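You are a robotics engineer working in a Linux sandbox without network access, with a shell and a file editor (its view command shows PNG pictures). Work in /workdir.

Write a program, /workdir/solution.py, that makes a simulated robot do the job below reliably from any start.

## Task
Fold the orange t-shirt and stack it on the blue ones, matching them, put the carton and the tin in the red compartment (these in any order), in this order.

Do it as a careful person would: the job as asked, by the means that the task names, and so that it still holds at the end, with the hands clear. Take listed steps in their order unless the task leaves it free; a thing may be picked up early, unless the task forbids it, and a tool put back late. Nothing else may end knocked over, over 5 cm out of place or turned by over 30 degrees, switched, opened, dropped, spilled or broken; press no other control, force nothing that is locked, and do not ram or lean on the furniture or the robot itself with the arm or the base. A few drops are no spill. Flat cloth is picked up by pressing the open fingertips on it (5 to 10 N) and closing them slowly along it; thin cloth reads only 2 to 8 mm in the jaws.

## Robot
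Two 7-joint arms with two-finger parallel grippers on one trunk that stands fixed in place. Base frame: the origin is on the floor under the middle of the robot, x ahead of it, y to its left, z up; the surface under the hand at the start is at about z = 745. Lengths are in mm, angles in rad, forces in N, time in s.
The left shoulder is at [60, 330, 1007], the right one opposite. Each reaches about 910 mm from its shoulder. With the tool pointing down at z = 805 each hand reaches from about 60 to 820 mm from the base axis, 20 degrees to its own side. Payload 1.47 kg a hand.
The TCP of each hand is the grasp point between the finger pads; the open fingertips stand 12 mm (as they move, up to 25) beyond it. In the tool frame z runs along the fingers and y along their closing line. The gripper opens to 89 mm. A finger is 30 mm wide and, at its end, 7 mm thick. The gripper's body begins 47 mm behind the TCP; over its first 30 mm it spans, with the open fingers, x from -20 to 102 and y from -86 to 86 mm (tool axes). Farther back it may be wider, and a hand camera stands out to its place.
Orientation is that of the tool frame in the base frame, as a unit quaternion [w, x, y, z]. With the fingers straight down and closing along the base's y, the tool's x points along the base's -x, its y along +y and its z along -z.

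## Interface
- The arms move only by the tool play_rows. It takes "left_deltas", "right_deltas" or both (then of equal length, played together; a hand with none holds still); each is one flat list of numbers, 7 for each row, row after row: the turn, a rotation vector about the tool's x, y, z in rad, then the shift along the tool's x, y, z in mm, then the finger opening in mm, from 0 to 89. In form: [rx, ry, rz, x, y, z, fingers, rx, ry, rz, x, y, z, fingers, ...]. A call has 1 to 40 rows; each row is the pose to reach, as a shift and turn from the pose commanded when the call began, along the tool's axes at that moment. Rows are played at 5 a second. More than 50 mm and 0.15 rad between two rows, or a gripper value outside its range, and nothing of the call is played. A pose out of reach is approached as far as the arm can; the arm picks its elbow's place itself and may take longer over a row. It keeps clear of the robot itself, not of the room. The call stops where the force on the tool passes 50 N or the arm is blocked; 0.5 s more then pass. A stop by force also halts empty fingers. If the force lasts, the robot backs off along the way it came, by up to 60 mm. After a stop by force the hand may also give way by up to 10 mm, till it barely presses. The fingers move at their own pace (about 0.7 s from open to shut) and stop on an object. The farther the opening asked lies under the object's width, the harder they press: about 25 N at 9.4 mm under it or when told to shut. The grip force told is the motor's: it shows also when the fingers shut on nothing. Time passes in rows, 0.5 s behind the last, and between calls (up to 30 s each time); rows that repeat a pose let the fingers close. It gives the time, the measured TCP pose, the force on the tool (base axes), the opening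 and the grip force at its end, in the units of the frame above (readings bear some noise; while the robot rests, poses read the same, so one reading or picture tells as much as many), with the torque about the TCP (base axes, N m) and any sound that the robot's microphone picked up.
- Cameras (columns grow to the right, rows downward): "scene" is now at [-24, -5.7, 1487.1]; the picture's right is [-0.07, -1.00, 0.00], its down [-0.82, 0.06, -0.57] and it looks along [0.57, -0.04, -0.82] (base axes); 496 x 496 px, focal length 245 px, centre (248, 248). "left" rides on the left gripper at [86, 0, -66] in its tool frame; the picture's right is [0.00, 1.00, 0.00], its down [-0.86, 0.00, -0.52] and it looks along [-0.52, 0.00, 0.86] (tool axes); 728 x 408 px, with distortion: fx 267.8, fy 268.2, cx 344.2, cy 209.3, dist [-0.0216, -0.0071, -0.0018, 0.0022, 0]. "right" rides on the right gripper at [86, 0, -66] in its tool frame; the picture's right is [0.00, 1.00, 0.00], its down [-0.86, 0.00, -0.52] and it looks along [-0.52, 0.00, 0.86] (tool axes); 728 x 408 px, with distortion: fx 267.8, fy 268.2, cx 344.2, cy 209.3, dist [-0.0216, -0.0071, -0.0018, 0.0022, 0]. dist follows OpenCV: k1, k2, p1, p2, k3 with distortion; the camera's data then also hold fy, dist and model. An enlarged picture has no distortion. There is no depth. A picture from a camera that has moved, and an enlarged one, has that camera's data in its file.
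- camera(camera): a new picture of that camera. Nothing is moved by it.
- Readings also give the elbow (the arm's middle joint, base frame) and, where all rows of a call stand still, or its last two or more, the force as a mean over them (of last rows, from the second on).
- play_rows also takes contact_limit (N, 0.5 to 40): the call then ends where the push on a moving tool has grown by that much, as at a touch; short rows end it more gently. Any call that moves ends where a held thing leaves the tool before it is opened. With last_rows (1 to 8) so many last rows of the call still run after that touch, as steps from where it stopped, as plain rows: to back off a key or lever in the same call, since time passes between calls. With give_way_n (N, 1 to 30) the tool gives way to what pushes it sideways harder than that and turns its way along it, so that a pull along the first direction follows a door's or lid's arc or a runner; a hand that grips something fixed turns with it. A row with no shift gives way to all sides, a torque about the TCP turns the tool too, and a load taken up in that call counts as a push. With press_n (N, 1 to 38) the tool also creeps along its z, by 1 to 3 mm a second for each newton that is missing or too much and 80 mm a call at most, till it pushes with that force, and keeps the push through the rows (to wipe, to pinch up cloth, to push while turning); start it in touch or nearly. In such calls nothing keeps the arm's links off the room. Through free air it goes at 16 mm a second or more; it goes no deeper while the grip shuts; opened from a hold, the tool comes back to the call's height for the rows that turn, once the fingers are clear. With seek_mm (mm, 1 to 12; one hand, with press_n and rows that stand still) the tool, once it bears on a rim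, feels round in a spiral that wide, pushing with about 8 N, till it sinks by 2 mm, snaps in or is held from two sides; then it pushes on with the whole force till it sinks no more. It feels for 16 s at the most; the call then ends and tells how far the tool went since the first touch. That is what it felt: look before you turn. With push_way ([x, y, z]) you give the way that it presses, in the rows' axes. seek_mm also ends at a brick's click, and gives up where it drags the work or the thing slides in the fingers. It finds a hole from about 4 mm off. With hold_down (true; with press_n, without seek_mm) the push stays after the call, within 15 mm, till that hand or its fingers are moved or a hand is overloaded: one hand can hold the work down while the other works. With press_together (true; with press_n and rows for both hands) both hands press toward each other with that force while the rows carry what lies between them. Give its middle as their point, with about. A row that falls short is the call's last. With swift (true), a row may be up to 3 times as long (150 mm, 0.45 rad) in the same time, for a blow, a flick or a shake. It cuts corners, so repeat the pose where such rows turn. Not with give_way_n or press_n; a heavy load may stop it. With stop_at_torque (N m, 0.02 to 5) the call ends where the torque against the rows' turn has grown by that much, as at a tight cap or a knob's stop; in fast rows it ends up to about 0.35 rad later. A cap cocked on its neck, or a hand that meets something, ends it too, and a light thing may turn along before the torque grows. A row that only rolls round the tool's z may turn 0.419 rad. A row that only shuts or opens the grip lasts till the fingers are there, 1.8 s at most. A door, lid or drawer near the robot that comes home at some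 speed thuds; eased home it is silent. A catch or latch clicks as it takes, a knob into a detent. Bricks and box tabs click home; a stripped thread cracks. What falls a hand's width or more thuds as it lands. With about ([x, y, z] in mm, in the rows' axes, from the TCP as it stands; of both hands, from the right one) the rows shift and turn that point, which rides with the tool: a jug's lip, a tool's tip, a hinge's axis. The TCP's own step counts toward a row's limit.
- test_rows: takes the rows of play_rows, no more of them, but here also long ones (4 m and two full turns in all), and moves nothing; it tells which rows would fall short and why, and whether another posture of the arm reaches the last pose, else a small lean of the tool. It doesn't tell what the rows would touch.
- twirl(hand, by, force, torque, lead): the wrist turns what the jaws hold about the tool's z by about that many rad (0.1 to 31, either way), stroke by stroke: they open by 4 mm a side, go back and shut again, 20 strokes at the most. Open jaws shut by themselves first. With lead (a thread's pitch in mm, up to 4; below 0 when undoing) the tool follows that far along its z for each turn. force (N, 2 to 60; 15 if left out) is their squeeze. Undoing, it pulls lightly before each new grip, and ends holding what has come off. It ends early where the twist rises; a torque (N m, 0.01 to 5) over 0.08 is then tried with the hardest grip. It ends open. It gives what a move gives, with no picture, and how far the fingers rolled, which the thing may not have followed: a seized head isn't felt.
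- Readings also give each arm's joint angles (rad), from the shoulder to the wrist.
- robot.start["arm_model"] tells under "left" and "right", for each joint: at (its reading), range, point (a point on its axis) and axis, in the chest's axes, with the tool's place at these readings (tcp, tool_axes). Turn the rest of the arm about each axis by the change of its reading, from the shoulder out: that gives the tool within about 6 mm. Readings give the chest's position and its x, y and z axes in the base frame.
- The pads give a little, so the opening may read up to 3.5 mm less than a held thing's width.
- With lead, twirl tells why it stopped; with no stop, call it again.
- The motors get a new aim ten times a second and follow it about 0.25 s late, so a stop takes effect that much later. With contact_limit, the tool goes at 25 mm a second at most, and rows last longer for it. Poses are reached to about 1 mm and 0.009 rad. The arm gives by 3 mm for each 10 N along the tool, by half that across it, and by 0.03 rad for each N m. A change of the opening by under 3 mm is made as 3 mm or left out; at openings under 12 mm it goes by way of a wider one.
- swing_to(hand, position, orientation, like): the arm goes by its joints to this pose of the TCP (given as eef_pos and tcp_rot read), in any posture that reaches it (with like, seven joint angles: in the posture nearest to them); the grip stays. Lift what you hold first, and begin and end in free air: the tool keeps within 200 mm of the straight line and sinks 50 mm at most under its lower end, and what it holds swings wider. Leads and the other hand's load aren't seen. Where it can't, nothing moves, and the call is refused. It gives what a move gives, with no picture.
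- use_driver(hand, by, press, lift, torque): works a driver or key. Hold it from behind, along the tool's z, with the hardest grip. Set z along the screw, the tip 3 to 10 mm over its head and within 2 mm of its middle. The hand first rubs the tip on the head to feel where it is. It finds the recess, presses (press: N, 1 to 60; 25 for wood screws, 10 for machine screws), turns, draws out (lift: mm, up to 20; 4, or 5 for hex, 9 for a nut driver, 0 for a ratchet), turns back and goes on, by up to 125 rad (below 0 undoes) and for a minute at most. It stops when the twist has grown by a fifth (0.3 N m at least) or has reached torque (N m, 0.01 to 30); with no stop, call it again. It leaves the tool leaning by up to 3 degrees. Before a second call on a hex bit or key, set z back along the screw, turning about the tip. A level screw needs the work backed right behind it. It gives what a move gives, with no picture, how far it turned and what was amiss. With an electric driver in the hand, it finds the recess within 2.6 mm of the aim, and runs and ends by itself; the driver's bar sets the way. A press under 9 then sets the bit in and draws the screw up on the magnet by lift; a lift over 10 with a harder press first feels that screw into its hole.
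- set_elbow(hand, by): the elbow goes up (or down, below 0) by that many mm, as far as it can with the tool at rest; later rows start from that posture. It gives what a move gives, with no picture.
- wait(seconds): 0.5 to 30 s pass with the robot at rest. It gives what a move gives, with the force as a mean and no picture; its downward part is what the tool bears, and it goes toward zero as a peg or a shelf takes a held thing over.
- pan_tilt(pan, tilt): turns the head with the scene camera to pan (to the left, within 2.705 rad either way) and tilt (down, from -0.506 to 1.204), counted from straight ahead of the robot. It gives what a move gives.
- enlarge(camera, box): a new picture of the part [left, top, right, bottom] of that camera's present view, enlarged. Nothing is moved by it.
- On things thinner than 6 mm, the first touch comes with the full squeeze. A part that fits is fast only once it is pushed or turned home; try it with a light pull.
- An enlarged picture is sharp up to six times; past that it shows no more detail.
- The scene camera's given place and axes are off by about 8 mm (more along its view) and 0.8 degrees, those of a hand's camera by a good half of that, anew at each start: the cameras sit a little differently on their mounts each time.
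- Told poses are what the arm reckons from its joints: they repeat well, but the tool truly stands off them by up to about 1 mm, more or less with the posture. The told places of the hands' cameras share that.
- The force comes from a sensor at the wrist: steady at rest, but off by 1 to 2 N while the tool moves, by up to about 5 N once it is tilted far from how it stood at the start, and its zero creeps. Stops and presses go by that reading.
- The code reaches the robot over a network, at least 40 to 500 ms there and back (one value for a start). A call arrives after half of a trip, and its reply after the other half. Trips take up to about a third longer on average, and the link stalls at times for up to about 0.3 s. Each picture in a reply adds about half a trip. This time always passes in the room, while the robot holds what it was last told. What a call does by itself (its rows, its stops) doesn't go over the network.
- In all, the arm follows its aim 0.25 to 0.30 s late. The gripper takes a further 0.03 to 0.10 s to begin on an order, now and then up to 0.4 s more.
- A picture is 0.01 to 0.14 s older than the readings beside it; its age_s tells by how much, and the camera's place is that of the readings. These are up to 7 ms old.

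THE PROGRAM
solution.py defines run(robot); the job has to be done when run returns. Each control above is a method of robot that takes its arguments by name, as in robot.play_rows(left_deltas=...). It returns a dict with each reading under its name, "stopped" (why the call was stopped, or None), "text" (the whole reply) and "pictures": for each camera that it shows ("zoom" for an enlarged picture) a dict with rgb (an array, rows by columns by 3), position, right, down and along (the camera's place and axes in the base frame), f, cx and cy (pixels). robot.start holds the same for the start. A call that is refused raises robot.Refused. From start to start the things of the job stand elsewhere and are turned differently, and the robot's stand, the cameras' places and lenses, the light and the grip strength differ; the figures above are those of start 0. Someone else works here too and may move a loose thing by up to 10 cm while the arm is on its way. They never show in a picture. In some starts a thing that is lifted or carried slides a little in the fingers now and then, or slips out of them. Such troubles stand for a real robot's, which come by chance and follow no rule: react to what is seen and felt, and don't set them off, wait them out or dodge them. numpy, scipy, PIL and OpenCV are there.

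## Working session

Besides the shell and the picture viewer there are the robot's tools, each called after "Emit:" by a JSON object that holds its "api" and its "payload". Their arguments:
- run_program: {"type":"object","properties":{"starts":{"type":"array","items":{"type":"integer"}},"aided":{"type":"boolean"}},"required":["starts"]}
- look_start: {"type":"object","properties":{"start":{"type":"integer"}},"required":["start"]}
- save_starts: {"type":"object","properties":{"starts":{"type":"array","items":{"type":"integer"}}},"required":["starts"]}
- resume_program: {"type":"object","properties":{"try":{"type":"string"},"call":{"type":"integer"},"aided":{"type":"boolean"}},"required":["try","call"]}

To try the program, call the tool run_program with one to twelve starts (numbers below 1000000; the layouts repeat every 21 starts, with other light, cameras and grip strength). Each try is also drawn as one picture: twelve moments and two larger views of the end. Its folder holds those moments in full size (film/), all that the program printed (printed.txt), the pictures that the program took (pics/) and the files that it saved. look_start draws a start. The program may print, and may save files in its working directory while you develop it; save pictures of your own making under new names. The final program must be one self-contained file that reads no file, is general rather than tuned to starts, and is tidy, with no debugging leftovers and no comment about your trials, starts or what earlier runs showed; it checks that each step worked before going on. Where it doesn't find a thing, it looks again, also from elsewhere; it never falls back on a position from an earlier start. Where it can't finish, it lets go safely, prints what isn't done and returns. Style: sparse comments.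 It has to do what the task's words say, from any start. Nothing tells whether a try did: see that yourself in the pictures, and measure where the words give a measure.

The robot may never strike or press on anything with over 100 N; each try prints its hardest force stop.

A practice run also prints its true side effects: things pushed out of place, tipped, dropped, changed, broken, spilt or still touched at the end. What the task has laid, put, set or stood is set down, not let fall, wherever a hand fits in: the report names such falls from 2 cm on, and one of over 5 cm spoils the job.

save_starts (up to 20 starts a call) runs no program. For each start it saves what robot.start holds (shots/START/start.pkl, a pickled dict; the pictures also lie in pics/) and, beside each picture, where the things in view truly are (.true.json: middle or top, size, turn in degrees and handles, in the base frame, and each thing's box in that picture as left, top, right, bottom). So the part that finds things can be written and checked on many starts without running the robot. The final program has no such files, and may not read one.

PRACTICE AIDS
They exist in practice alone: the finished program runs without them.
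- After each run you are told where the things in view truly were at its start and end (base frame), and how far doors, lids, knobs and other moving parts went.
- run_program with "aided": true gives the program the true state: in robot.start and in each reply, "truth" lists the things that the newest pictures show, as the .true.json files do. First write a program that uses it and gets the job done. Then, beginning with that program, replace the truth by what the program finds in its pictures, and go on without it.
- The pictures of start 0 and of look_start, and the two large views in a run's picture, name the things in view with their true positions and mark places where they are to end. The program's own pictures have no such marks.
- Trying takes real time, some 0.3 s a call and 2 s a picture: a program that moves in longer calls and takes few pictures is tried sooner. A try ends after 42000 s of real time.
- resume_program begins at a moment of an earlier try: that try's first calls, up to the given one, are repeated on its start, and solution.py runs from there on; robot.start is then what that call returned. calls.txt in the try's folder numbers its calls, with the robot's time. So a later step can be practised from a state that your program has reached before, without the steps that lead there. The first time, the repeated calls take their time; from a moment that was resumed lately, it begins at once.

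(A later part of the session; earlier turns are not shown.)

```bash
cd /workdir && ls && wc -l src/*.py dev/hooks.py dev/v12.py && cat src/a_geom.py src/b_vision.py
```

```text
dev
pics
runs
shots
solution.py
src
start0
tmp
   74 src/a_geom.py
   82 src/b_vision.py
  189 src/c_shapes.py
  238 src/d_arms.py
  122 src/e_job.py
  294 src/f_fold.py
   78 src/g_things.py
   31 src/h_run.py
   52 dev/hooks.py
   11 dev/v12.py
 1171 total
"""Fold the orange t-shirt, stack it on the blue pile, then put the carton and the tin in the red compartment."""
from itertools import combinations

import cv2
import numpy as np
from scipy.ndimage import gaussian_filter1d
from scipy.optimize import least_squares
from scipy.spatial.transform import Rotation
from scipy.stats import theilslopes

PI = np.pi
HANDS = ("left", "right")
SIDE = {"left": 1, "right": -1}
SHOULDER = {h: np.array([60.0, 330.0 * SIDE[h], 1007.0]) for h in HANDS}
DOWN = np.diag([-1.0, 1.0, -1.0])
TABLE = 745.0
TIP = 25.0


class Trouble(Exception):
    pass


def norm(v):
    return np.linalg.norm(v, axis=-1)


def unit(v):
    return np.asarray(v, float) / max(norm(v), 1e-9)


def heading(a):
    return np.array([np.cos(a), np.sin(a)])


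def angle(v):
    return np.arctan2(v[1], v[0])


def left_of(v):
    return np.array([-v[1], v[0]])


def wrap(a, period=2 * PI):
    return (a + period / 2) % period - period / 2


def between(values, least, most):
    return least <= np.min(values) and np.max(values) <= most


def rectangle(half_u, half_v):
    return np.array([(1, 1), (-1, 1), (-1, -1), (1, -1)]) * (half_u, half_v)


class Axes:
    """A frame on the table: v runs along `way`, u to the left of it."""

    def __init__(self, origin, way):
        self.origin, self.v = np.asarray(origin, float), unit(way)
        self.u = left_of(self.v)

    def local(self, points):
        return (np.asarray(points) - self.origin) @ np.array([self.u, self.v]).T

    def world(self, points):
        return self.origin + np.asarray(points, float) @ np.array([self.u, self.v])

    def moved(self, u, v):
        return Axes(self.world((u, v)), self.v)

    def reversed(self, length=0):
        return Axes(self.world((0, length)), -self.v)


# ---------------------------------------------------------------- pictures

def project(cam, points):
    d = np.asarray(points, float) - cam["position"]
    depth = np.maximum(d @ cam["along"], 1.0)
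    return np.stack([cam["cx"] + cam["f"] * (d @ cam["right"]) / depth,
                     cam["cy"] + cam["f"] * (d @ cam["down"]) / depth], -1)


def corrected(cam, fix):
    turn = Rotation.from_rotvec(fix[3:]).as_matrix()
    axes = {k: turn @ cam[k] for k in ("right", "down", "along")}
    return dict(cam, position=cam["position"] + fix[:3], **axes)


def disc(size):
    return cv2.getStructuringElement(cv2.MORPH_ELLIPSE, (size, size))


class View:
    """A picture redrawn from above on a level plane, 1 mm a pixel."""

    def __init__(self, cam, centre, half, z, white=None):
        self.corner = np.asarray(centre, float) + half
        rows, cols = np.mgrid[:int(2 * half[0]), :int(2 * half[1])]
        plane = np.stack([self.corner[0] - rows, self.corner[1] - cols, np.full(rows.shape, z)], -1)
        uv = project(cam, plane).astype(np.float32)
        self.rgb = cv2.remap(cam["rgb"], uv[..., 0], uv[..., 1], cv2.INTER_LINEAR)
        soft = cv2.GaussianBlur(self.rgb.astype(np.float32), (0, 0), 1.0) + 2
        if white is None:
            pale = (soft.min(2) > 0.62 * soft.max(2)) & (soft.min(2) > 60) & (soft.max(2) < 245)
            white = np.median(soft[pale], 0) if pale.any() else np.ones(3)
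        self.white, self.glare, self.lit = white, soft[..., 0] > 250, soft.max(2) > 22
        self.r, g, b = np.moveaxis(soft / white, 2, 0)
        self.g, self.b = g / self.r, b / self.r

    def inside(self, line):
        mask = np.zeros(self.r.shape, np.uint8)
        return cv2.fillPoly(mask, [np.round((self.corner - line)[:, ::-1]).astype(np.int32)], 1) > 0

    def blank(self, line):
        self.lit = self.lit & ~self.inside(line)
        return self

    def colour(self, name):
        g, b = self.g, self.b
        hue = g - 0.42 - 0.58 * b
        return self.lit & {"orange": (b < 0.6) & (hue > -0.11) & ((hue < 0.045) | self.glare),
                           "red": (hue < -0.2) & (b < 0.22 + 0.6 * g),
                           "pink": (hue < -0.2) & (b >= 0.22 + 0.6 * g) & (b < 1.1),
                           "reddish": (hue < -0.09) & (b < 1.1),
                           "gold": (hue > -0.02) & (b < 0.85),
                           "blue": b > 1.9}[name]

    def blobs(self, mask, close=1, opening=5):
        """Outlines of the patches of a mask, largest first, anticlockwise, a point each mm."""
        mask = cv2.morphologyEx(mask.astype(np.uint8), cv2.MORPH_CLOSE, disc(close))
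        mask = cv2.morphologyEx(mask, cv2.MORPH_OPEN, disc(opening))
        found = cv2.findContours(mask, cv2.RETR_EXTERNAL, cv2.CHAIN_APPROX_NONE)[0]
        found = sorted((c for c in found if cv2.contourArea(c) > 150), key=cv2.contourArea, reverse=True)
        return [even(self.corner - c[:, 0, ::-1]) for c in found]


def even(line):
    line = gaussian_filter1d(line.astype(float), 1.5, axis=0, mode="wrap")
    if cv2.contourArea(line.astype(np.float32), True) < 0:
        line = line[::-1]
    line = np.vstack([line, line[:1]])
    along = np.r_[0, np.cumsum(norm(np.diff(line, axis=0)))]
    steps = np.arange(0, along[-1], 1.0)
    return np.stack([np.interp(steps, along, line[:, i]) for i in (0, 1)], -1)


def area(line):
    return cv2.contourArea(line.astype(np.float32))


def middle(line):
    m = cv2.moments(line.astype(np.float32))
    return np.array([m["m10"], m["m01"]]) / m["m00"]
```

```bash
cd /workdir && cat src/c_shapes.py src/d_arms.py
```

```text
def finger_offset(cam, tip, rot):
    """Where the shut fingertips show in a picture, against where they should; and how well they match."""
    def silhouette(margin, back):
        box = [tip + rot @ [i * (15 + margin), j * (6 + margin), z]
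               for i in (-1, 1) for j in (-1, 1) for z in (-back, margin)]
        hull = cv2.convexHull(project(cam, box).astype(np.float32))
        mask = np.zeros(cam["rgb"].shape[:2], np.uint8)
        return cv2.fillConvexPoly(mask, np.round(hull * 16).astype(np.int32), 255, cv2.LINE_AA, 4) / 255

    zone = silhouette(7, 17)
    inner = silhouette(0, 45) * zone
    if not inner.any():
        return np.zeros(2), 0
    kernel = ((zone - inner) / (zone - inner).sum() - inner / inner.sum()).astype(np.float32)
    x, y, w, h = cv2.boundingRect((zone > 0).astype(np.uint8))
    span = int(45 * cam["f"] / norm(tip - cam["position"]))
    grey = np.pad(np.clip(cam["rgb"].max(2), 45, 95).astype(np.float32) / 50, span, mode="edge")
    score = cv2.matchTemplate(grey[y:y + h + 2 * span, x:x + w + 2 * span], kernel[y:y + h, x:x + w], cv2.TM_CCORR)
    row, col = np.unravel_index(score.argmax(), score.shape)
    return np.array([col - span, row - span], float), score.max()


class Box:
    """The smallest rectangle round an outline, with v along its long sides."""

    def __init__(self, line):
        centre, (a, b), degrees = cv2.minAreaRect(line.astype(np.float32))
        self.centre, self.long, self.short = np.array(centre), max(a, b), min(a, b)
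        self.yaw = wrap(np.radians(degrees) + (PI / 2 if b > a else 0), PI)
        self.fill = area(line) / max(a * b, 1)

    def fits(self, long, short, slack):
        return abs(self.long - long) < slack and abs(self.short - short) < slack


def find_felt(view):
    """A thing that lies on the felt may cut it in two."""
    lines = view.blobs(view.colour("red"), 5, 11)[:4]
    for line in lines + [np.vstack(pair) for pair in combinations(lines, 2)]:
        box = Box(line)
        if 205 < box.long < 275 and 45 < box.short < 110:
            return box


def find_pile(view):
    for line in view.blobs(view.colour("blue"), 9):
        box = Box(line)
        if box.fits(230, 190, 40):
            return box


def find_carton(view):
    for line in view.blobs(view.colour("pink"), 11, 7):
        box = Box(line)
        if box.fits(74, 54, 19) and box.fill > 0.7:
            return box


def find_tin(view):
    """The lid is a red disc in a gold ring."""
    radius = norm(np.moveaxis(np.mgrid[-25:26, -25:26], 0, -1))

    def within(colour, inner, outer):
        zone = ((radius >= inner) & (radius < outer)).astype(np.float32)
        return cv2.filter2D(view.colour(colour).astype(np.float32), -1, zone / zone.sum())

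    score = within("reddish", 0, 18) * within("gold", 19, 24) * (1 - within("reddish", 19, 24))
    if score.max() > 0.45:
        centre = view.corner - np.unravel_index(score.argmax(), score.shape)
        return Box(centre + 25 * heading(np.linspace(0, 2 * PI, 24)).T)


FIND = {"tin": find_tin, "carton": find_carton}
COLLAR = np.array([(76, 15), (65, 8), (53, 0), (42, 7), (28, 11), (14, 14), (0, 14)], float)
COLLAR = np.vstack([COLLAR, COLLAR[-2::-1] * (-1, 1)])
LENGTH, HALF_BODY, FOLD = 430.0, 153.0, 85.0
SHAPE = np.array([(53, 0), (143, 43), (240, 130), (178, 205), (153, 205), (153, 430)], float)
SHAPE = np.vstack([SHAPE, SHAPE[::-1] * (-1, 1)])


def middle_near(line, point, radius):
    return line[norm(line - point) < radius].mean(0)


class Shirt:
    """The shirt's outline as it lies. Its own axes start at the collar and run to the hem."""

    def __init__(self, view, line):
        self.view, self.line, self.area, self.middle = view, line, area(line), middle(line)
        self.face_up = (view.inside(line) & ~view.colour("orange")).sum() > 1800

    def at(self, index):
        return self.line[np.asarray(index) % len(self.line)]

    def collar(self, axes):
        """The point midway between the collar's tips, and how badly the outline there matches a collar."""
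        model = COLLAR @ [-1, 1j]
        model = model - model.mean()
        local, best = axes.local(self.line), []
        starts = np.flatnonzero(local[:, 1] < local[:, 1].min() + 70)
        for span in range(100, 126, 3):
            steps = np.r_[-28, -15, np.linspace(0, span, 9).round(), span + 15, span + 28]
            seen = self.at(starts[:, None] + steps.astype(int)) @ [1, 1j]
            seen -= seen.mean(1, keepdims=True)
            error = (abs(seen) ** 2).sum(1) + (abs(model) ** 2).sum() - 2 * abs(seen @ model.conj())
            best.append((np.sqrt(error.min() / len(model)), starts[error.argmin()], span))
        misfit, first, span = min(best)
        return (self.at(first) + self.at(first + span)) / 2, misfit

    def extreme(self, axes, u, v):
        return self.line[np.argmax(axes.local(self.line) @ (u, v))]

    def farthest_pair(self):
        line = self.line[::4]
        return line[list(np.unravel_index(norm(line[:, None] - line).argmax(), (len(line),) * 2))]

    def hem(self):
        """Axes at the middle of a straight, square end as wide as the body, pointing out, and half its width; or None."""
        starts, best = np.arange(0, len(self.line), 2), []
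        for span in range(264, 336, 4):
            steps = np.r_[-70, np.linspace(0, span, 13).round(), span + 70].astype(int)
            seen = self.at(starts[:, None] + steps) @ [1, 1j]
            chord = seen[:, -2] - seen[:, 1]
            seen = (seen - seen[:, 1:2]) * (chord.conj() / abs(chord))[:, None]
            bend, turns = abs(seen[:, 1:-1].imag).max(1), np.angle([-seen[:, 0].conj(), seen[:, -1] - seen[:, -2]])
            fits = (abs(chord) > 258) & (bend < 14) & (turns.min(0) > 1.15) & (turns.max(0) < 2.4)
            best += [(abs(chord[i]) - bend[i] - 0.6 * span, starts[i], span) for i in np.flatnonzero(fits)]
        if best:
            _, first, span = max(best)
            a, b = self.at([first, first + span])
            return Axes((a + b) / 2, left_of(a - b)), norm(a - b) / 2

    def reach(self, axes, side, v):
        """How far the cloth extends to one side at a place along its length."""
        local = axes.local(self.line)
        off = abs(local[:, 1] - v)
        return (side * local[off < off.min() + 4, 0]).max()

    def reaches(self, axes, side, first, last):
        return np.array([self.reach(axes, side, v) for v in range(first, last, 15)])

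    def end(self, axes, way, u):
        local = axes.local(self.line)
        off = abs(local[:, 0] - u)
        return way * (way * local[off < off.min() + 6, 1]).max()

    def creases(self, outline):
        """How much the shading varies within an outline."""
        light = np.log(cv2.GaussianBlur(self.view.r, (0, 0), 2))
        inside = self.view.inside(outline)
        return (light - cv2.GaussianBlur(light, (0, 0), 8))[inside].std() if inside.any() else 1

    def flat_axes(self, guess):
        """The shirt's axes if it lies spread out, face up."""
        (collar, misfit), hem = self.collar(guess), np.array([self.extreme(guess, u, 1) for u in (0.7, -0.7)])
        axes = Axes(collar, hem.mean(0) - collar)
        u, v = axes.local(hem).T
        waist = np.r_[self.reaches(axes, 1, 240, 380), self.reaches(axes, -1, 240, 380)]
        creases = self.creases(axes.world([(-120, 240), (120, 240), (120, 370), (-120, 370)]))
        say("flat", self.face_up, round(misfit, 1), u.round(), v.round(), round(waist.min()), round(waist.max()), round(creases, 3))
        if (self.face_up and misfit < 4.4 and between(abs(u), 128, 170) and between(v, 405, 450) and np.ptp(v) < 24
                and between(waist, 140, 172) and creases < 0.05):
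            return axes

    def folded_axes(self, guess, least, most):
        """The shirt's axes if it lies face down, the u side folded in and the other within bounds."""
        top = guess.local(self.line)[:, 1].min()
        rows = top + np.arange(60, 390, 10)
        slope, u = theilslopes([self.reach(guess, 1, v) for v in rows], rows, method="joint")[:2]
        axes = Axes(guess.world((u - FOLD, 0)), guess.v + slope * guess.u)
        axes = Axes(axes.world((0, axes.local(self.line)[:, 1].min())), axes.v)
        collar, misfit = self.collar(axes)
        folded, other = self.reaches(axes, 1, 60, 390), self.reaches(axes, -1, 230, 400)
        hem = np.array([self.end(axes, 1, u) for u in (-60, 0, 60)])
        say("side", self.face_up, round(misfit, 1), axes.local(collar).round(), round(folded.min()), round(folded.max()), round(other.min()), round(other.max()), hem.round(), self.reaches(axes, -1, 50, 230).round()[::2])
        if (not self.face_up and misfit < 5.2 and abs(axes.local(collar)[0]) < 15 and between(folded, FOLD - 13, FOLD + 10)
                and between(other, least, most) and between(hem, 392, 462)):
            return axes


    def bundle_axes(self, guess):
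        """The axes at the middle of the folded shirt, if it is square, about the pile's size and face up."""
        box = Box(self.line)
        axes = Axes(box.centre, heading(angle(guess.v) + wrap(box.yaw - angle(guess.v), PI / 2)))
        width, length = np.ptp(axes.local(self.line), axis=0)
        say("bundle", self.face_up, round(width), round(length), round(box.fill, 2))
        if self.face_up and box.fill > 0.78 and 160 < width < 230 and 195 < length < 262:
            return axes

# ---------------------------------------------------------------- arms

def pose(xy, height, yaw, lean=(0, 0), grip=0):
    """The shut fingertips' x, y and height over the table; yaw; the level way that they lean; the opening."""
    return np.array([xy[0], xy[1], height, yaw, lean[0], lean[1], grip], float)


def edit(q, by=(0, 0, 0), **parts):
    q = q.copy()
    for name, index in (("xy", slice(0, 2)), ("height", 2), ("yaw", 3), ("lean", slice(4, 6)), ("grip", 6)):
        if name in parts:
            q[index] = parts[name]
    q[:3] += by
    return q


def frame(q):
    return (Rotation.from_rotvec([q[5], -q[4], 0]) * Rotation.from_rotvec([0, 0, q[3]])).as_matrix() @ DOWN


def tcp(q):
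    return q[:3] + (0, 0, TABLE) - TIP * frame(q)[:, 2]


def azimuth(hand, point):
    return angle(np.asarray(point[:2]) - SHOULDER[hand][:2])


def distance(hand, point):
    return norm(np.asarray(point)[..., :2] - SHOULDER[hand][:2])


def wrist(hand, q):
    z = frame(q)[:, 2]
    d = tcp(q) - 247 * z - SHOULDER[hand]
    return d - 76 * unit(d - z * (d @ z))


def reachable(hand, q, closing=(0, 0)):
    """The pose with the tool leant as far as the arm's length calls for, and little of that along `closing`."""
    q, way = q.copy(), heading(azimuth(hand, q))
    way = unit(way - 0.75 * (way @ closing) * np.asarray(closing))
    for _ in range(60):
        stretch = norm(wrist(hand, q))
        if 168 < stretch < 636:
            break
        q[4:6] += 0.02 * way * np.sign(stretch - 400)
    return q


def posture(hand, q):
    """Joint angles for a pose with the elbow up."""
    upper, fore = 297.7, 351.2
    d = wrist(hand, q)
    way, r = angle(d), min(norm(d), 645)
    elbow = PI + 0.4 - np.arccos((upper ** 2 + fore ** 2 - r ** 2) / (2 * upper * fore))
    lift = np.arctan2(norm(d[:2]), d[2]) - np.arccos((upper ** 2 + r ** 2 - fore ** 2) / (2 * upper * r)) - 0.177
    pitch = PI - lift - elbow - q[4:6] @ heading(way)
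    return [float(j) for j in (-SIDE[hand] * way, lift, 0, elbow, 0, pitch, SIDE[hand] * (q[3] - way) - PI)]


def links(hand, q):
    """Points along the hand and the arm, with the elbow up."""
    d, z = wrist(hand, q), frame(q)[:, 2]
    lift = posture(hand, q)[1] + 0.177
    elbow = SHOULDER[hand] + 297.7 * np.array([*heading(angle(d)) * np.sin(lift), np.cos(lift)])
    joints = [tcp(q) - 50 * z, tcp(q) - 247 * z, SHOULDER[hand] + d, elbow, SHOULDER[hand]]
    return np.vstack([np.linspace(a, b, 9) for a, b in zip(joints, joints[1:])])


def clearance(poses):
    left, right = (links(h, reachable(h, poses[h])) for h in HANDS)
    return norm(left[:, None] - right).min()


def yaw_for(hand, xy, closing, turn=0.0, camera=None):
    """A yaw that shuts the jaws along `closing`, leaves the wrist room to turn, and has the camera toward `camera`."""
    neutral = azimuth(hand, xy) + SIDE[hand] * PI
    options = angle(closing) + PI / 2 + PI * np.arange(-5, 6)

    def cost(yaw):
        twist = max(abs(yaw - neutral), abs(yaw + turn - neutral))
        return twist + 100 * (twist > 2.8) + (0 if camera is None else 5 * heading(yaw) @ unit(camera))

    return min(options, key=cost)


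def splay(hand, across):
    """The lean that keeps the wrists apart when the left fingertips are only `across` from the right ones."""
    return -SIDE[hand] * unit(across) * np.clip((200 - norm(across)) / 280, 0, 0.26)


class Arms:
    def __init__(self, robot):
        self.robot, self.last, self.q = robot, robot.start, {}
        for h in HANDS:
            roll = self.last[h + "_joint angles"][6]
            self.q[h] = pose((0, 0), 0, azimuth(h, self.last[h + "_eef_pos"]) + SIDE[h] * (PI + roll), grip=self.width(h))
            self.sync(h)

    def width(self, hand):
        return self.last[hand + "_grip_width"]

    def measured(self, hand):
        w, x, y, z = self.last[hand + "_tcp_rot"]
        rot = Rotation.from_quat([x, y, z, w]).as_matrix()
        return np.array(self.last[hand + "_eef_pos"]) + TIP * rot[:, 2], rot

    def sync(self, hand):
        tip, rot = self.measured(hand)
        lean = unit(rot[:2, 2]) * np.arccos(np.clip(-rot[2, 2], -1, 1))
        upright = Rotation.from_rotvec([-lean[1], lean[0], 0]).as_matrix() @ rot @ DOWN
        old = self.q[hand]
        self.q[hand] = pose(tip, tip[2] - TABLE, old[3] + wrap(angle(upright[:, 0]) - old[3]), lean, old[6])

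    def call(self, name, **args):
        reply = getattr(self.robot, name)(**args)
        if "left_eef_pos" in reply:
            self.last = reply
        return reply

    def play(self, rows, **options):
        """Plays poses, a row each. Returns why the arms stopped early, or None."""
        count = max(len(v) for v in rows.values())
        for first in range(0, count, 40):
            args = {}
            for h, poses in rows.items():
                p0, r0, flat = tcp(self.q[h]), frame(self.q[h]), []
                for i in range(first, min(count, first + 40)):
                    q = self.q[h] = poses[min(i, len(poses) - 1)]
                    flat += [*Rotation.from_matrix(r0.T @ frame(q)).as_rotvec(), *r0.T @ (tcp(q) - p0), q[6]]
                args[h + "_deltas"] = [float(x) for x in flat]
            reply = self.call("play_rows", **args, **options)
            for h in rows:
                short = any(key.startswith(h + " hand out of reach") for key in reply)
                off = norm(np.array(reply[h + "_eef_pos"]) - tcp(self.q[h])) > 9
                if reply["stopped"] or short or off or "press_n" in options:
                    self.sync(h)
            if reply["stopped"]:
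                return reply["stopped"]
            if first + 40 < count and any(norm(self.q[h][:3] - rows[h][first + 39][:3]) > 3 for h in rows):
                return "out of reach"

    def go(self, goals, step=42, hold=0, **options):
        """Moves through a list of poses for each hand, `step` mm a row at most (one value, or one for each leg)."""
        goals = {h: [reachable(h, q) for q in (g if isinstance(g, list) else [g])] for h, g in goals.items()}
        legs = max(len(g) for g in goals.values())
        now, rows = {h: self.q[h] for h in goals}, {h: [] for h in goals}
        for leg, size in enumerate(np.broadcast_to(step, legs)):
            aim = {h: g[min(leg, len(g) - 1)] for h, g in goals.items()}
            change = {h: aim[h] - now[h] for h in goals}
            n = max(1, *(int(np.ceil(max(norm(c[:3]) / size, (abs(c[3]) + norm(c[4:6])) / 0.14))) for c in change.values()))
            for h in goals:
                rows[h] += [edit(now[h] + change[h] * i / n, grip=aim[h][6]) for i in range(1, n + 1)]
            now = aim
        return self.play({h: r + r[-1:] * hold for h, r in rows.items()}, **options)

    def carry(self, paths, **options):
        """Moves cloth along paths. If one hand loses it, the other goes on, so that it is laid down and does not fall."""
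        stop = self.go(paths, **options)
        if stop and "left the tool" in stop:
            hand = next(iter(paths))
            nearest = np.argmin([norm(q[:3] - self.q[hand][:3]) for q in paths[hand]])
            stop = self.go({h: path[nearest:] for h, path in paths.items()}, **options)
        if stop and "left the tool" not in stop:
            raise Trouble("a hand was stopped")

    def swing(self, hand, q):
        """Goes through free air to a pose, with the elbow up."""
        q = reachable(hand, edit(q, grip=self.q[hand][6]))
        if np.allclose(q, self.q[hand], atol=0.02):
            return
        x, y, z, w = Rotation.from_matrix(frame(q)).as_quat()
        try:
            reply = self.call("swing_to", hand=hand, position=tcp(q).tolist(),
                              orientation=[float(v) for v in (w, x, y, z)], like=posture(hand, q))
        except self.robot.Refused:
            self.go({hand: q})
            return
        self.q[hand] = q
        if reply["stopped"] or norm(np.array(reply[hand + "_eef_pos"]) - tcp(q)) > 8:
            self.sync(hand)

    def pinch(self, spots, gap, thick=5, least=1.5, centred=False, floor=0):
        """Pinches up at least `least` mm of cloth with each hand, gathering more where it got too little.

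        A spot is the pose of the inner finger, which stays put (of the middle, if centred), and the way to the outer one.
        """
        def open_over(hand, wider):
            q, out = spots[hand]
            shift = out * (gap / 2 * (not centred) - 0.8 * wider)
            q = reachable(hand, edit(q, by=(*shift, 0), height=floor + thick + 2, grip=gap + wider), out)
            return edit(q, by=(0, 0, 18 * norm(q[4:6])))

        low = {h: open_over(h, 0) for h in spots}
        if len(low) > 1 and clearance(low) < 120:
            raise Trouble("the hands would meet")
        for h in low:
            self.swing(h, edit(low[h], height=floor + 125))
        for wider in (7, 14, 21, None):
            if self.go({h: [edit(q, by=(0, 0, 22)), q] for h, q in low.items()}, step=(46, 14)):
                break
            rows = {}
            for h in low:
                q = self.q[h]
                shift = -spots[h][1] * q[6] / 2 * (not centred)
                shut = [edit(q, by=(*shift * t, 0), grip=q[6] * (1 - t)) for t in (0.25, 0.5, 0.75, 1, 1)]
                rows[h] = [q] * max(3, thick // 3) + shut
            self.play(rows, press_n=7)
            missed = [h for h in low if not least <= self.width(h) < 20]
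            if not missed:
                return
            if wider:
                opened = {h: edit(self.q[h], grip=low[h][6]) for h in missed}
                self.go({h: [q, q, edit(q, by=(0, 0, 28))] for h, q in opened.items()}, step=16)
                low = {h: open_over(h, wider) for h in missed}
        raise Trouble("the cloth could not be pinched up")

    def let_go(self, hands, gap=26, wipe=(0, 0)):
        goals = {}
        for h in hands:
            opened = edit(self.q[h], grip=gap)
            q, back = edit(opened, by=(*wipe, 0)), -frame(opened)[:, 2]
            clear = edit(q, by=60 * back)
            goals[h] = [opened, opened, q, edit(q, by=16 * back), clear, edit(clear, height=max(170, clear[2]))]
        self.go(goals, step=(46, 46, 16, 16, 30, 46))

    def free(self):
        """Lowers what the hands hold, lets go and lifts them."""
        for h in HANDS:
            self.sync(h)
        holding = [h for h in HANDS if 0.6 < self.width(h) and self.q[h][6] < self.width(h) and self.q[h][2] > 15]
        if holding:
            self.go({h: edit(self.q[h], height=min(self.q[h][2], 110)) for h in holding})
            self.go({h: edit(self.q[h], height=10) for h in holding}, step=8, contact_limit=4)
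        for h in HANDS:
            self.let_go([h], min(89, max(30, self.width(h) + 16)))
```

```bash
cd /workdir && cat src/e_job.py src/g_things.py src/h_run.py dev/hooks.py dev/v12.py
```

```text
# ---------------------------------------------------------------- the job

PILE_TOP = 47.0
TRAY = np.array([130.0, 180.0])
P = {}


class Job:
    def __init__(self, robot):
        self.arms = Arms(robot)
        self.scene = self.tidy(robot.start["pictures"]["scene"])
        self.fix = np.zeros(6)
        self.white = self.tray = self.home = self.shirt = None
        self.things, self.near, self.right = {}, 250, -440

    # ---- looking

    @staticmethod
    def tidy(picture):
        return {k: np.asarray(v) if isinstance(v, (list, tuple)) else v for k, v in picture.items()}

    def enlarge(self, name, cam, centre, half, z):
        corners = [[centre[0] + i * half[0], centre[1] + j * half[1], z] for i in (-1, 1) for j in (-1, 1)]
        uv = project(cam, corners)
        rows, cols = cam["rgb"].shape[:2]
        box = np.clip([*uv.min(0), *uv.max(0)], 0, (cols - 1, rows - 1) * 2)
        return self.tidy(self.arms.call("enlarge", camera=name, box=[int(v) for v in box])["pictures"]["zoom"])

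    def park(self, hands=HANDS):
        for h in hands:
            y = 560 if h == "left" else max(-560, self.right - 60)
            self.arms.swing(h, pose((540, y), 240, SIDE[h] * PI))

    def look(self, centre, half, z=TABLE + 3, tag=""):
        self.park()
        cam = corrected(self.enlarge("scene", self.scene, centre, half, z), self.fix)
        return View(cam, centre, half, z, self.white)

    def look_down(self, hand, xy, half, z, height, tag=""):
        """A view from a hand's camera, held over a place."""
        self.park([h for h in HANDS if h != hand])
        yaw = SIDE[hand] * PI
        q = pose(xy, height, yaw, -0.3 * heading(yaw))
        q[:2] -= (frame(q) @ (86, 0, -66 - TIP))[:2]
        self.arms.swing(hand, q)
        self.arms.go({hand: edit(self.arms.q[hand], grip=89)}, hold=3)
        return self.glance(hand, xy, half, z)

    def glance(self, hand, xy, half, z, tag=""):
        tip, rot = self.arms.measured(hand)
        cam = {"position": tip + rot @ (86, 0, -66 - TIP), "right": rot @ (0, 1, 0), "down": rot @ (-0.857, 0, -0.515),
               "along": rot @ (-0.515, 0, 0.857), "f": 268, "cx": 344, "cy": 209, "rgb": np.empty((408, 728, 0))}
        return View(self.enlarge(hand, cam, xy, half, z), xy, half, z)

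    def calibrate(self):
        """Corrects the scene camera's place by where the shut fingertips show."""
        seen = []
        for x, y, height in ((400, -40, 85), (620, -90, 150), (440, -200, 85), (560, -260, 150)):
            if len(seen) >= 6:
                break
            for h in HANDS if y < self.arms.q["left"][1] - 150 else HANDS[::-1]:
                self.arms.swing(h, pose((x, y + 140 * SIDE[h]), height + 60, SIDE[h] * PI, (-0.35 if x < 500 else -0.15, 0)))
            self.arms.go({h: edit(self.arms.q[h], height=height, grip=0) for h in HANDS}, hold=4)
            cam = self.enlarge("scene", self.scene, (x, y), (100, 210), TABLE + height)
            for h in HANDS:
                tip, rot = self.arms.measured(h)
                offset, score = finger_offset(cam, tip, rot)
                if score > 0.6:
                    seen.append((cam, tip, project(cam, tip) + offset))
            self.arms.go({h: edit(self.arms.q[h], height=210) for h in HANDS})

        def misfit(fix):
            errors = [(project(corrected(cam, fix), tip) - uv) * norm(tip - cam["position"]) / cam["f"] for cam, tip, uv in seen]
            return np.concatenate([*errors, fix[:3] / 7, fix[3:] / 0.011])

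        self.fix = least_squares(misfit, np.zeros(6), loss="soft_l1", f_scale=2, x_scale=[7] * 3 + [0.011] * 3).x

    def survey(self):
        self.white = self.look((560, -120), (150, 150)).white
        self.find_tray(self.look((500, -450), (300, 320), TABLE + 7, tag="tray"))
        self.near, self.right = self.tray.origin - (190, 0)

    def find_tray(self, view):
        felt = find_felt(view)
        for y in (-520, -300):
            felt = felt or find_felt(self.look_down("right", (560, y), (230, 260), TABLE + 7, 370))
        if felt is None:
            raise Trouble("the red compartment is not in sight")
        way = heading(wrap(felt.yaw + PI / 2, PI))
        self.tray = Axes(felt.centre - 134 * way, way)

    def over_tray(self, z, tag=""):
        return self.look_down("right", self.tray.world((0, -20)), (240, 210), TABLE + z, 370, tag=tag)

    def on_tray(self, points, margin):
        return (abs(self.tray.local(points)) < TRAY + margin).all(-1)

    def see_things(self):
        view = self.look((self.near + 270, self.right + 560), (280, 400), TABLE + 23, tag="small")
        if self.shirt is not None:
            view.blank(self.shirt.line)
        seen = {name: box.centre for name, find in FIND.items() if (box := find(view))}
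        self.things.update(seen)
        return seen

    def see_shirt(self, centre=None, half=(300, 330), z=3, tag=""):
        whole = ((self.near + 330, self.right + 330), (400, 690))
        for centre, half in ([] if centre is None else [(centre, half)]) + [whole]:
            view = self.look(centre, half, TABLE + z, tag=tag)
            lines = view.blobs(view.colour("orange"))
            if lines and area(lines[0]) > 9000 and (abs(lines[0] - centre) < np.array(half) - 4).all():
                self.shirt = Shirt(view, lines[0])
                return self.shirt
        for hand, y in (("left", 330), ("right", -50), ("right", -430)):
            view = self.look_down(hand, (560, y), (300, 400), TABLE + z, 420)
            lines = view.blobs(view.colour("orange"))
            if lines and area(lines[0]) > 9000:
                self.shirt = Shirt(view, lines[0])
                return self.shirt
        raise Trouble("the orange t-shirt is not in sight")

    # ---- the carton and the tin

    def locate(self, name):
        """Where a thing is: on the table as the head sees it, else in the tray, else wherever a hand's camera finds it."""
        seen = self.see_things()
        if name in seen:
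            return seen[name]
        places = [("right", self.tray.world((0, 134))), ("right", self.tray.world((260, 60)))]
        for hand, xy in places + [("left", (x, y)) for y in (0, 300) for x in (380, 600)]:
            box = FIND[name](self.look_down(hand, xy, (160, 200), TABLE + 27, 260, tag="seek").blank(self.shirt.line))
            if box:
                return box.centre
        raise Trouble("the %s is not in sight" % name)

    def home_in(self, hand, name, xy):
        """Brings the open jaws over a thing, looking again from just above it. Returns its rectangle, or None."""
        box = FIND[name](self.look_down(hand, xy, (140, 140), TABLE + 25, 170, tag=name).blank(self.shirt.line))
        for _ in range(3):
            if box is None:
                return None
            closing, beside = heading(box.yaw), self.things.get("carton", box.centre + 999) - box.centre
            if name == "tin":
                closing = left_of(unit(beside)) if norm(beside) < 130 else self.tray.u
            turn = wrap(angle(self.tray.u) - angle(closing), PI)
            self.arms.go({hand: pose(box.centre, 45, yaw_for(hand, box.centre, closing, turn, camera=(1, 0)), grip=89)}, hold=1)
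            old, box = box, FIND[name](self.glance(hand, box.centre, (70, 70), TABLE + 25, tag=name + "2"))
            if box is not None and norm(box.centre - old.centre) < 8:
                return box
            if box is None:
                box = FIND[name](self.look_down(hand, old.centre, (150, 150), TABLE + 25, 200).blank(self.shirt.line))

    def shift(self, hand, name, xy, path, floor):
        """Takes a thing and carries it low along a path of places and heights. Gives up if the grip is amiss."""
        arms, size = self.arms, {"carton": 70, "tin": 50}[name]
        box = self.home_in(hand, name, xy)
        if box is None:
            return
        q = edit(arms.q[hand], xy=box.centre, height=-3 if name == "carton" else 0)
        arms.go({hand: edit(q, height=40)})
        if not arms.go({hand: q}, step=8, contact_limit=5):
            q = edit(q, grip=size - (8 if name == "carton" else 12))
            arms.go({hand: q}, hold=5)
            yaw = q[3] + wrap(angle(self.tray.v) - q[3], PI)
            lift = [edit(q, by=(0, 0, path[0][1]))] + [edit(q, xy=p, by=(0, 0, up), yaw=yaw) for p, up in path]
            if abs(arms.width(hand) - size) < 6 and not arms.go({hand: lift}, step=30):
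                arms.go({hand: edit(arms.q[hand], height=q[2] + floor + 7)}, step=15)
            arms.go({hand: edit(arms.q[hand], height=q[2] - 2)}, step=4, contact_limit=4)
        q = edit(arms.q[hand], grip=min(89, max(size, arms.width(hand)) + 16))
        arms.go({hand: [q, q, q, edit(q, by=(0, 0, 35)), edit(q, height=170)]}, step=(40, 40, 40, 20, 46))

    def in_compartment(self, name):
        self.find_tray(self.over_tray(7))
        felt = self.tray.moved(0, 134)
        box = FIND[name](self.look_down("right", felt.origin, (120, 190), TABLE + 29, 260, tag="in").blank(self.shirt.line))
        say("in", name, box and felt.local(box.centre).round())
        return box is not None and (abs(felt.local(box.centre)) < (105, 20)).all()

    def put_away(self, name, offset):
        for _ in range(9):
            xy = self.locate(name)
            if self.on_tray(xy, 0) and self.in_compartment(name):
                return
            if distance("right", xy) > 600:
                hand, floor, path = "left", 0, [np.array([max(470, self.near + 130), max(-120, self.tray.origin[1] + 270)])]
            else:
                self.find_tray(self.over_tray(7))
                felt = self.tray.moved(0, 134)
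                hand, floor, path = "right", 5, [felt.world((215, -20))]
            way = np.linspace(xy, path[0], 30)
            blocked = any(norm(way - p).min() < 95 for other, p in self.things.items() if other != name)
            path = [(path[0], 33 if blocked else 7)]
            if hand == "right":
                beside = (abs(self.tray.local(xy)) > TRAY + 45).any()
                path = (path + [(felt.world((200, 0)), 33)]) * int(beside) + [(felt.world((offset, 0)), 33)]
            self.shift(hand, name, xy, path, floor)
            self.things.pop(name, None)
        raise Trouble("the %s is not in the red compartment" % name)

    def fold_and_stack(self):
        for attempt in range(P["attempts"]):
            try:
                axes = self.spread(again=attempt > 0)
                if P["stop"] and (attempt or not P["force"]):
                    return
                for k, stage in enumerate((self.first_side, self.second_side, self.fold_half, self.stack)):
                    axes = stage(axes)
                    if P["force"] == k + 1 and not attempt:
                        raise Trouble("forced")
                return True
            except (Trouble, self.arms.robot.Refused) as trouble:
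                say("TROUBLE", trouble)
                self.arms.free()

    def do(self):
        self.calibrate()
        self.survey()
        done = self.fold_and_stack()
        self.return_tray()
        if not done:
            return
        self.see_stacked("end")
        self.put_away("tin", -60)
        self.put_away("carton", 50)
        self.over_tray(PILE_TOP + 12, tag="final")
        self.park()


def run(robot):
    Job(robot).do()

# ---- development hooks
import pickle, time, traceback
LOG=[]; T0=time.time(); TAG=['']
def say(*a):
    with open("notes.txt","a") as f: print(*a,file=f)
STARTS=[382.6,365.1,377.0,363.6,406.8,456.4,397.0,383.5,423.6,360.3,443.0,469.1,354.7,380.4,387.5,422.5,421.4,380.0,403.6,439.1]
def layout(robot): return int(np.argmin(np.abs(np.array(STARTS)-robot.start['left_eef_pos'][0])))
_call=Arms.call
def call(s,name,**a):
    try: r=_call(s,name,**a)
    except s.robot.Refused as e: say('REFUSED',name,e); raise
    import sys; f=sys._getframe(1); st=[]
    while f and len(st)<7:
        if f.f_code.co_name not in('play','go','w','<lambda>','do','run','_run','fold_and_stack'): st.append(f.f_code.co_name)
        if f.f_code.co_name in('do','_run'): break
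        f=f.f_back
    LOG.append((TAG[0] if name=='enlarge' else '',r if name=='enlarge' else {k:v for k,v in r.items() if k!='pictures'}))
    l=s.last; I=lambda v:np.round(v).astype(int).tolist()
    say(len(LOG),name[:5],'/'.join(st[::-1]),TAG[0] if name=='enlarge' else '','t',l['t'],'real %.0f'%(time.time()-T0),*[(h[0],I(np.array(l[h+'_eef_pos'])),l[h+'_wrist_force'],l[h+'_grip_width']) for h in HANDS],[k[:5]+str(v) for k,v in r.items() if 'reach' in k] or '',r.get('stopped') or '',r.get('sound') or '')
    return r
Arms.call=call
VIEWS=[]
def tagged(fn):
    def w(s,*a,tag='',**k):
        old=TAG[0]; TAG[0]=tag or old
        try:
            v=fn(s,*a,**k)
            if TAG[0] and fn.__name__!='look_down': VIEWS.append((TAG[0],v.corner,v.white,v.rgb))
            return v
        finally: TAG[0]=old
    return w
for _n in('look','look_down','glance'): setattr(Job,_n,tagged(getattr(Job,_n)))
def note(s,tag):
    TAG[0]=tag; q=s.arms.q['right']; two=True; c=(s.arms.q['left'][:2]+q[:2])/2 if two else q[:2]
    s.enlarge('scene',s.scene,c,(260,300) if tag!='hang4' else (160,190),TABLE+q[2]*.6); TAG[0]=''
    if P.get('slip') and P['slip'][0]==tag:
        h=P.pop('slip')[1]; q=s.arms.q[h]; s.arms.go({h:edit(q,grip=30)},hold=3); s.arms.go({h:edit(q,grip=0)},hold=2)
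Job.note=note
Job.reject=lambda s:P.pop('reject',False)
_run=run
JOB=[]
_init=Job.__init__
def init(s,r): _init(s,r); JOB.append(s)
Job.__init__=init
def run(robot):
    try:
        variant(float(robot.start['left_eef_pos'][0]),round(float(np.sum(robot.start['pictures']['scene']['position'])),1)); say('variant',P); _run(robot)
    except Exception: say(traceback.format_exc()); print('crash')
    finally:
        j=JOB[0]; pickle.dump(LOG,open('log.pkl','wb')); pickle.dump((VIEWS,j.fix),open('views.pkl','wb'))
        say('fix',j.fix.round(3),'tray',j.tray and (j.tray.origin,j.tray.v),'pile',hasattr(j,'pile') and (j.pile.origin,j.pile.v))
FP={(382.6, 1457.4): 0, (365.1, 1444.7): 1, (377.0, 1457.7): 2, (363.6, 1443.7): 3, (406.8, 1464.9): 4, (456.4, 1469.7): 5, (397.0, 1464.5): 6, (383.5, 1458.1): 7, (423.6, 1448.5): 8, (360.3, 1466.6): 9, (443.0, 1457.4): 10, (469.1, 1478.3): 11, (354.7, 1457.7): 12, (380.4, 1445.0): 13, (387.5, 1471.2): 14, (422.5, 1463.9): 15, (421.4, 1460.5): 16, (380.0, 1466.8): 17, (403.6, 1468.0): 18, (439.1, 1441.2): 19, (410.0, 1459.8): 25, (390.9, 1454.4): 26, (433.1, 1466.9): 27, (370.5, 1456.8): 28, (422.7, 1448.8): 29, (367.5, 1467.3): 30, (411.9, 1459.8): 31, (401.2, 1471.0): 32, (383.4, 1457.4): 33, (404.2, 1449.3): 34, (391.7, 1456.9): 35, (434.5, 1469.2): 36}
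def variant(n,fp):
    n=FP.get((n,fp),0)
    k=[9,11,12,13,15,16,17,19,0,1,2,3].index(n) if n in(9,11,12,13,15,16,17,19,0,1,2,3) else n%12
    P.update(hemmargin=-3, shake=1, rounds=4, hemfold2=78, cufffold=(78,84)[k//6], end2=(14,11)[k//2%2], wipe2=(0,30,45)[k%3], hgap=(36,44)[k%2], hcentred=k//2%2, hmargin=(5,18,30)[k//4],
             over=(40,50)[k//3%2], tu=66, relay=k in(2,9), force=0, stop=0, attempts=1, n=n)
    if n>20:
        P.update(stop=1, attempts=2, rounds=4, hmargin=22, hgap=40, relay=0)
        P.update({25:dict(slip=('hang2','right'),attempts=1,rounds=5), 26:dict(slip=('hang2','left'),attempts=1,rounds=5), 27:dict(slip=('hang1','left'),attempts=1,rounds=5), 28:dict(reject=True,attempts=1),
                  29:dict(slip=('hang3','left'),force=1,shake=0), 30:dict(slip=('hang3','right'),force=1), 31:dict(force=1,shake=0), 32:dict(force=2,shake=0), 33:dict(force=2),
                  34:dict(force=3), 35:dict(force=3,shake=0), 36:dict(force=4,rounds=3)}[n])
```

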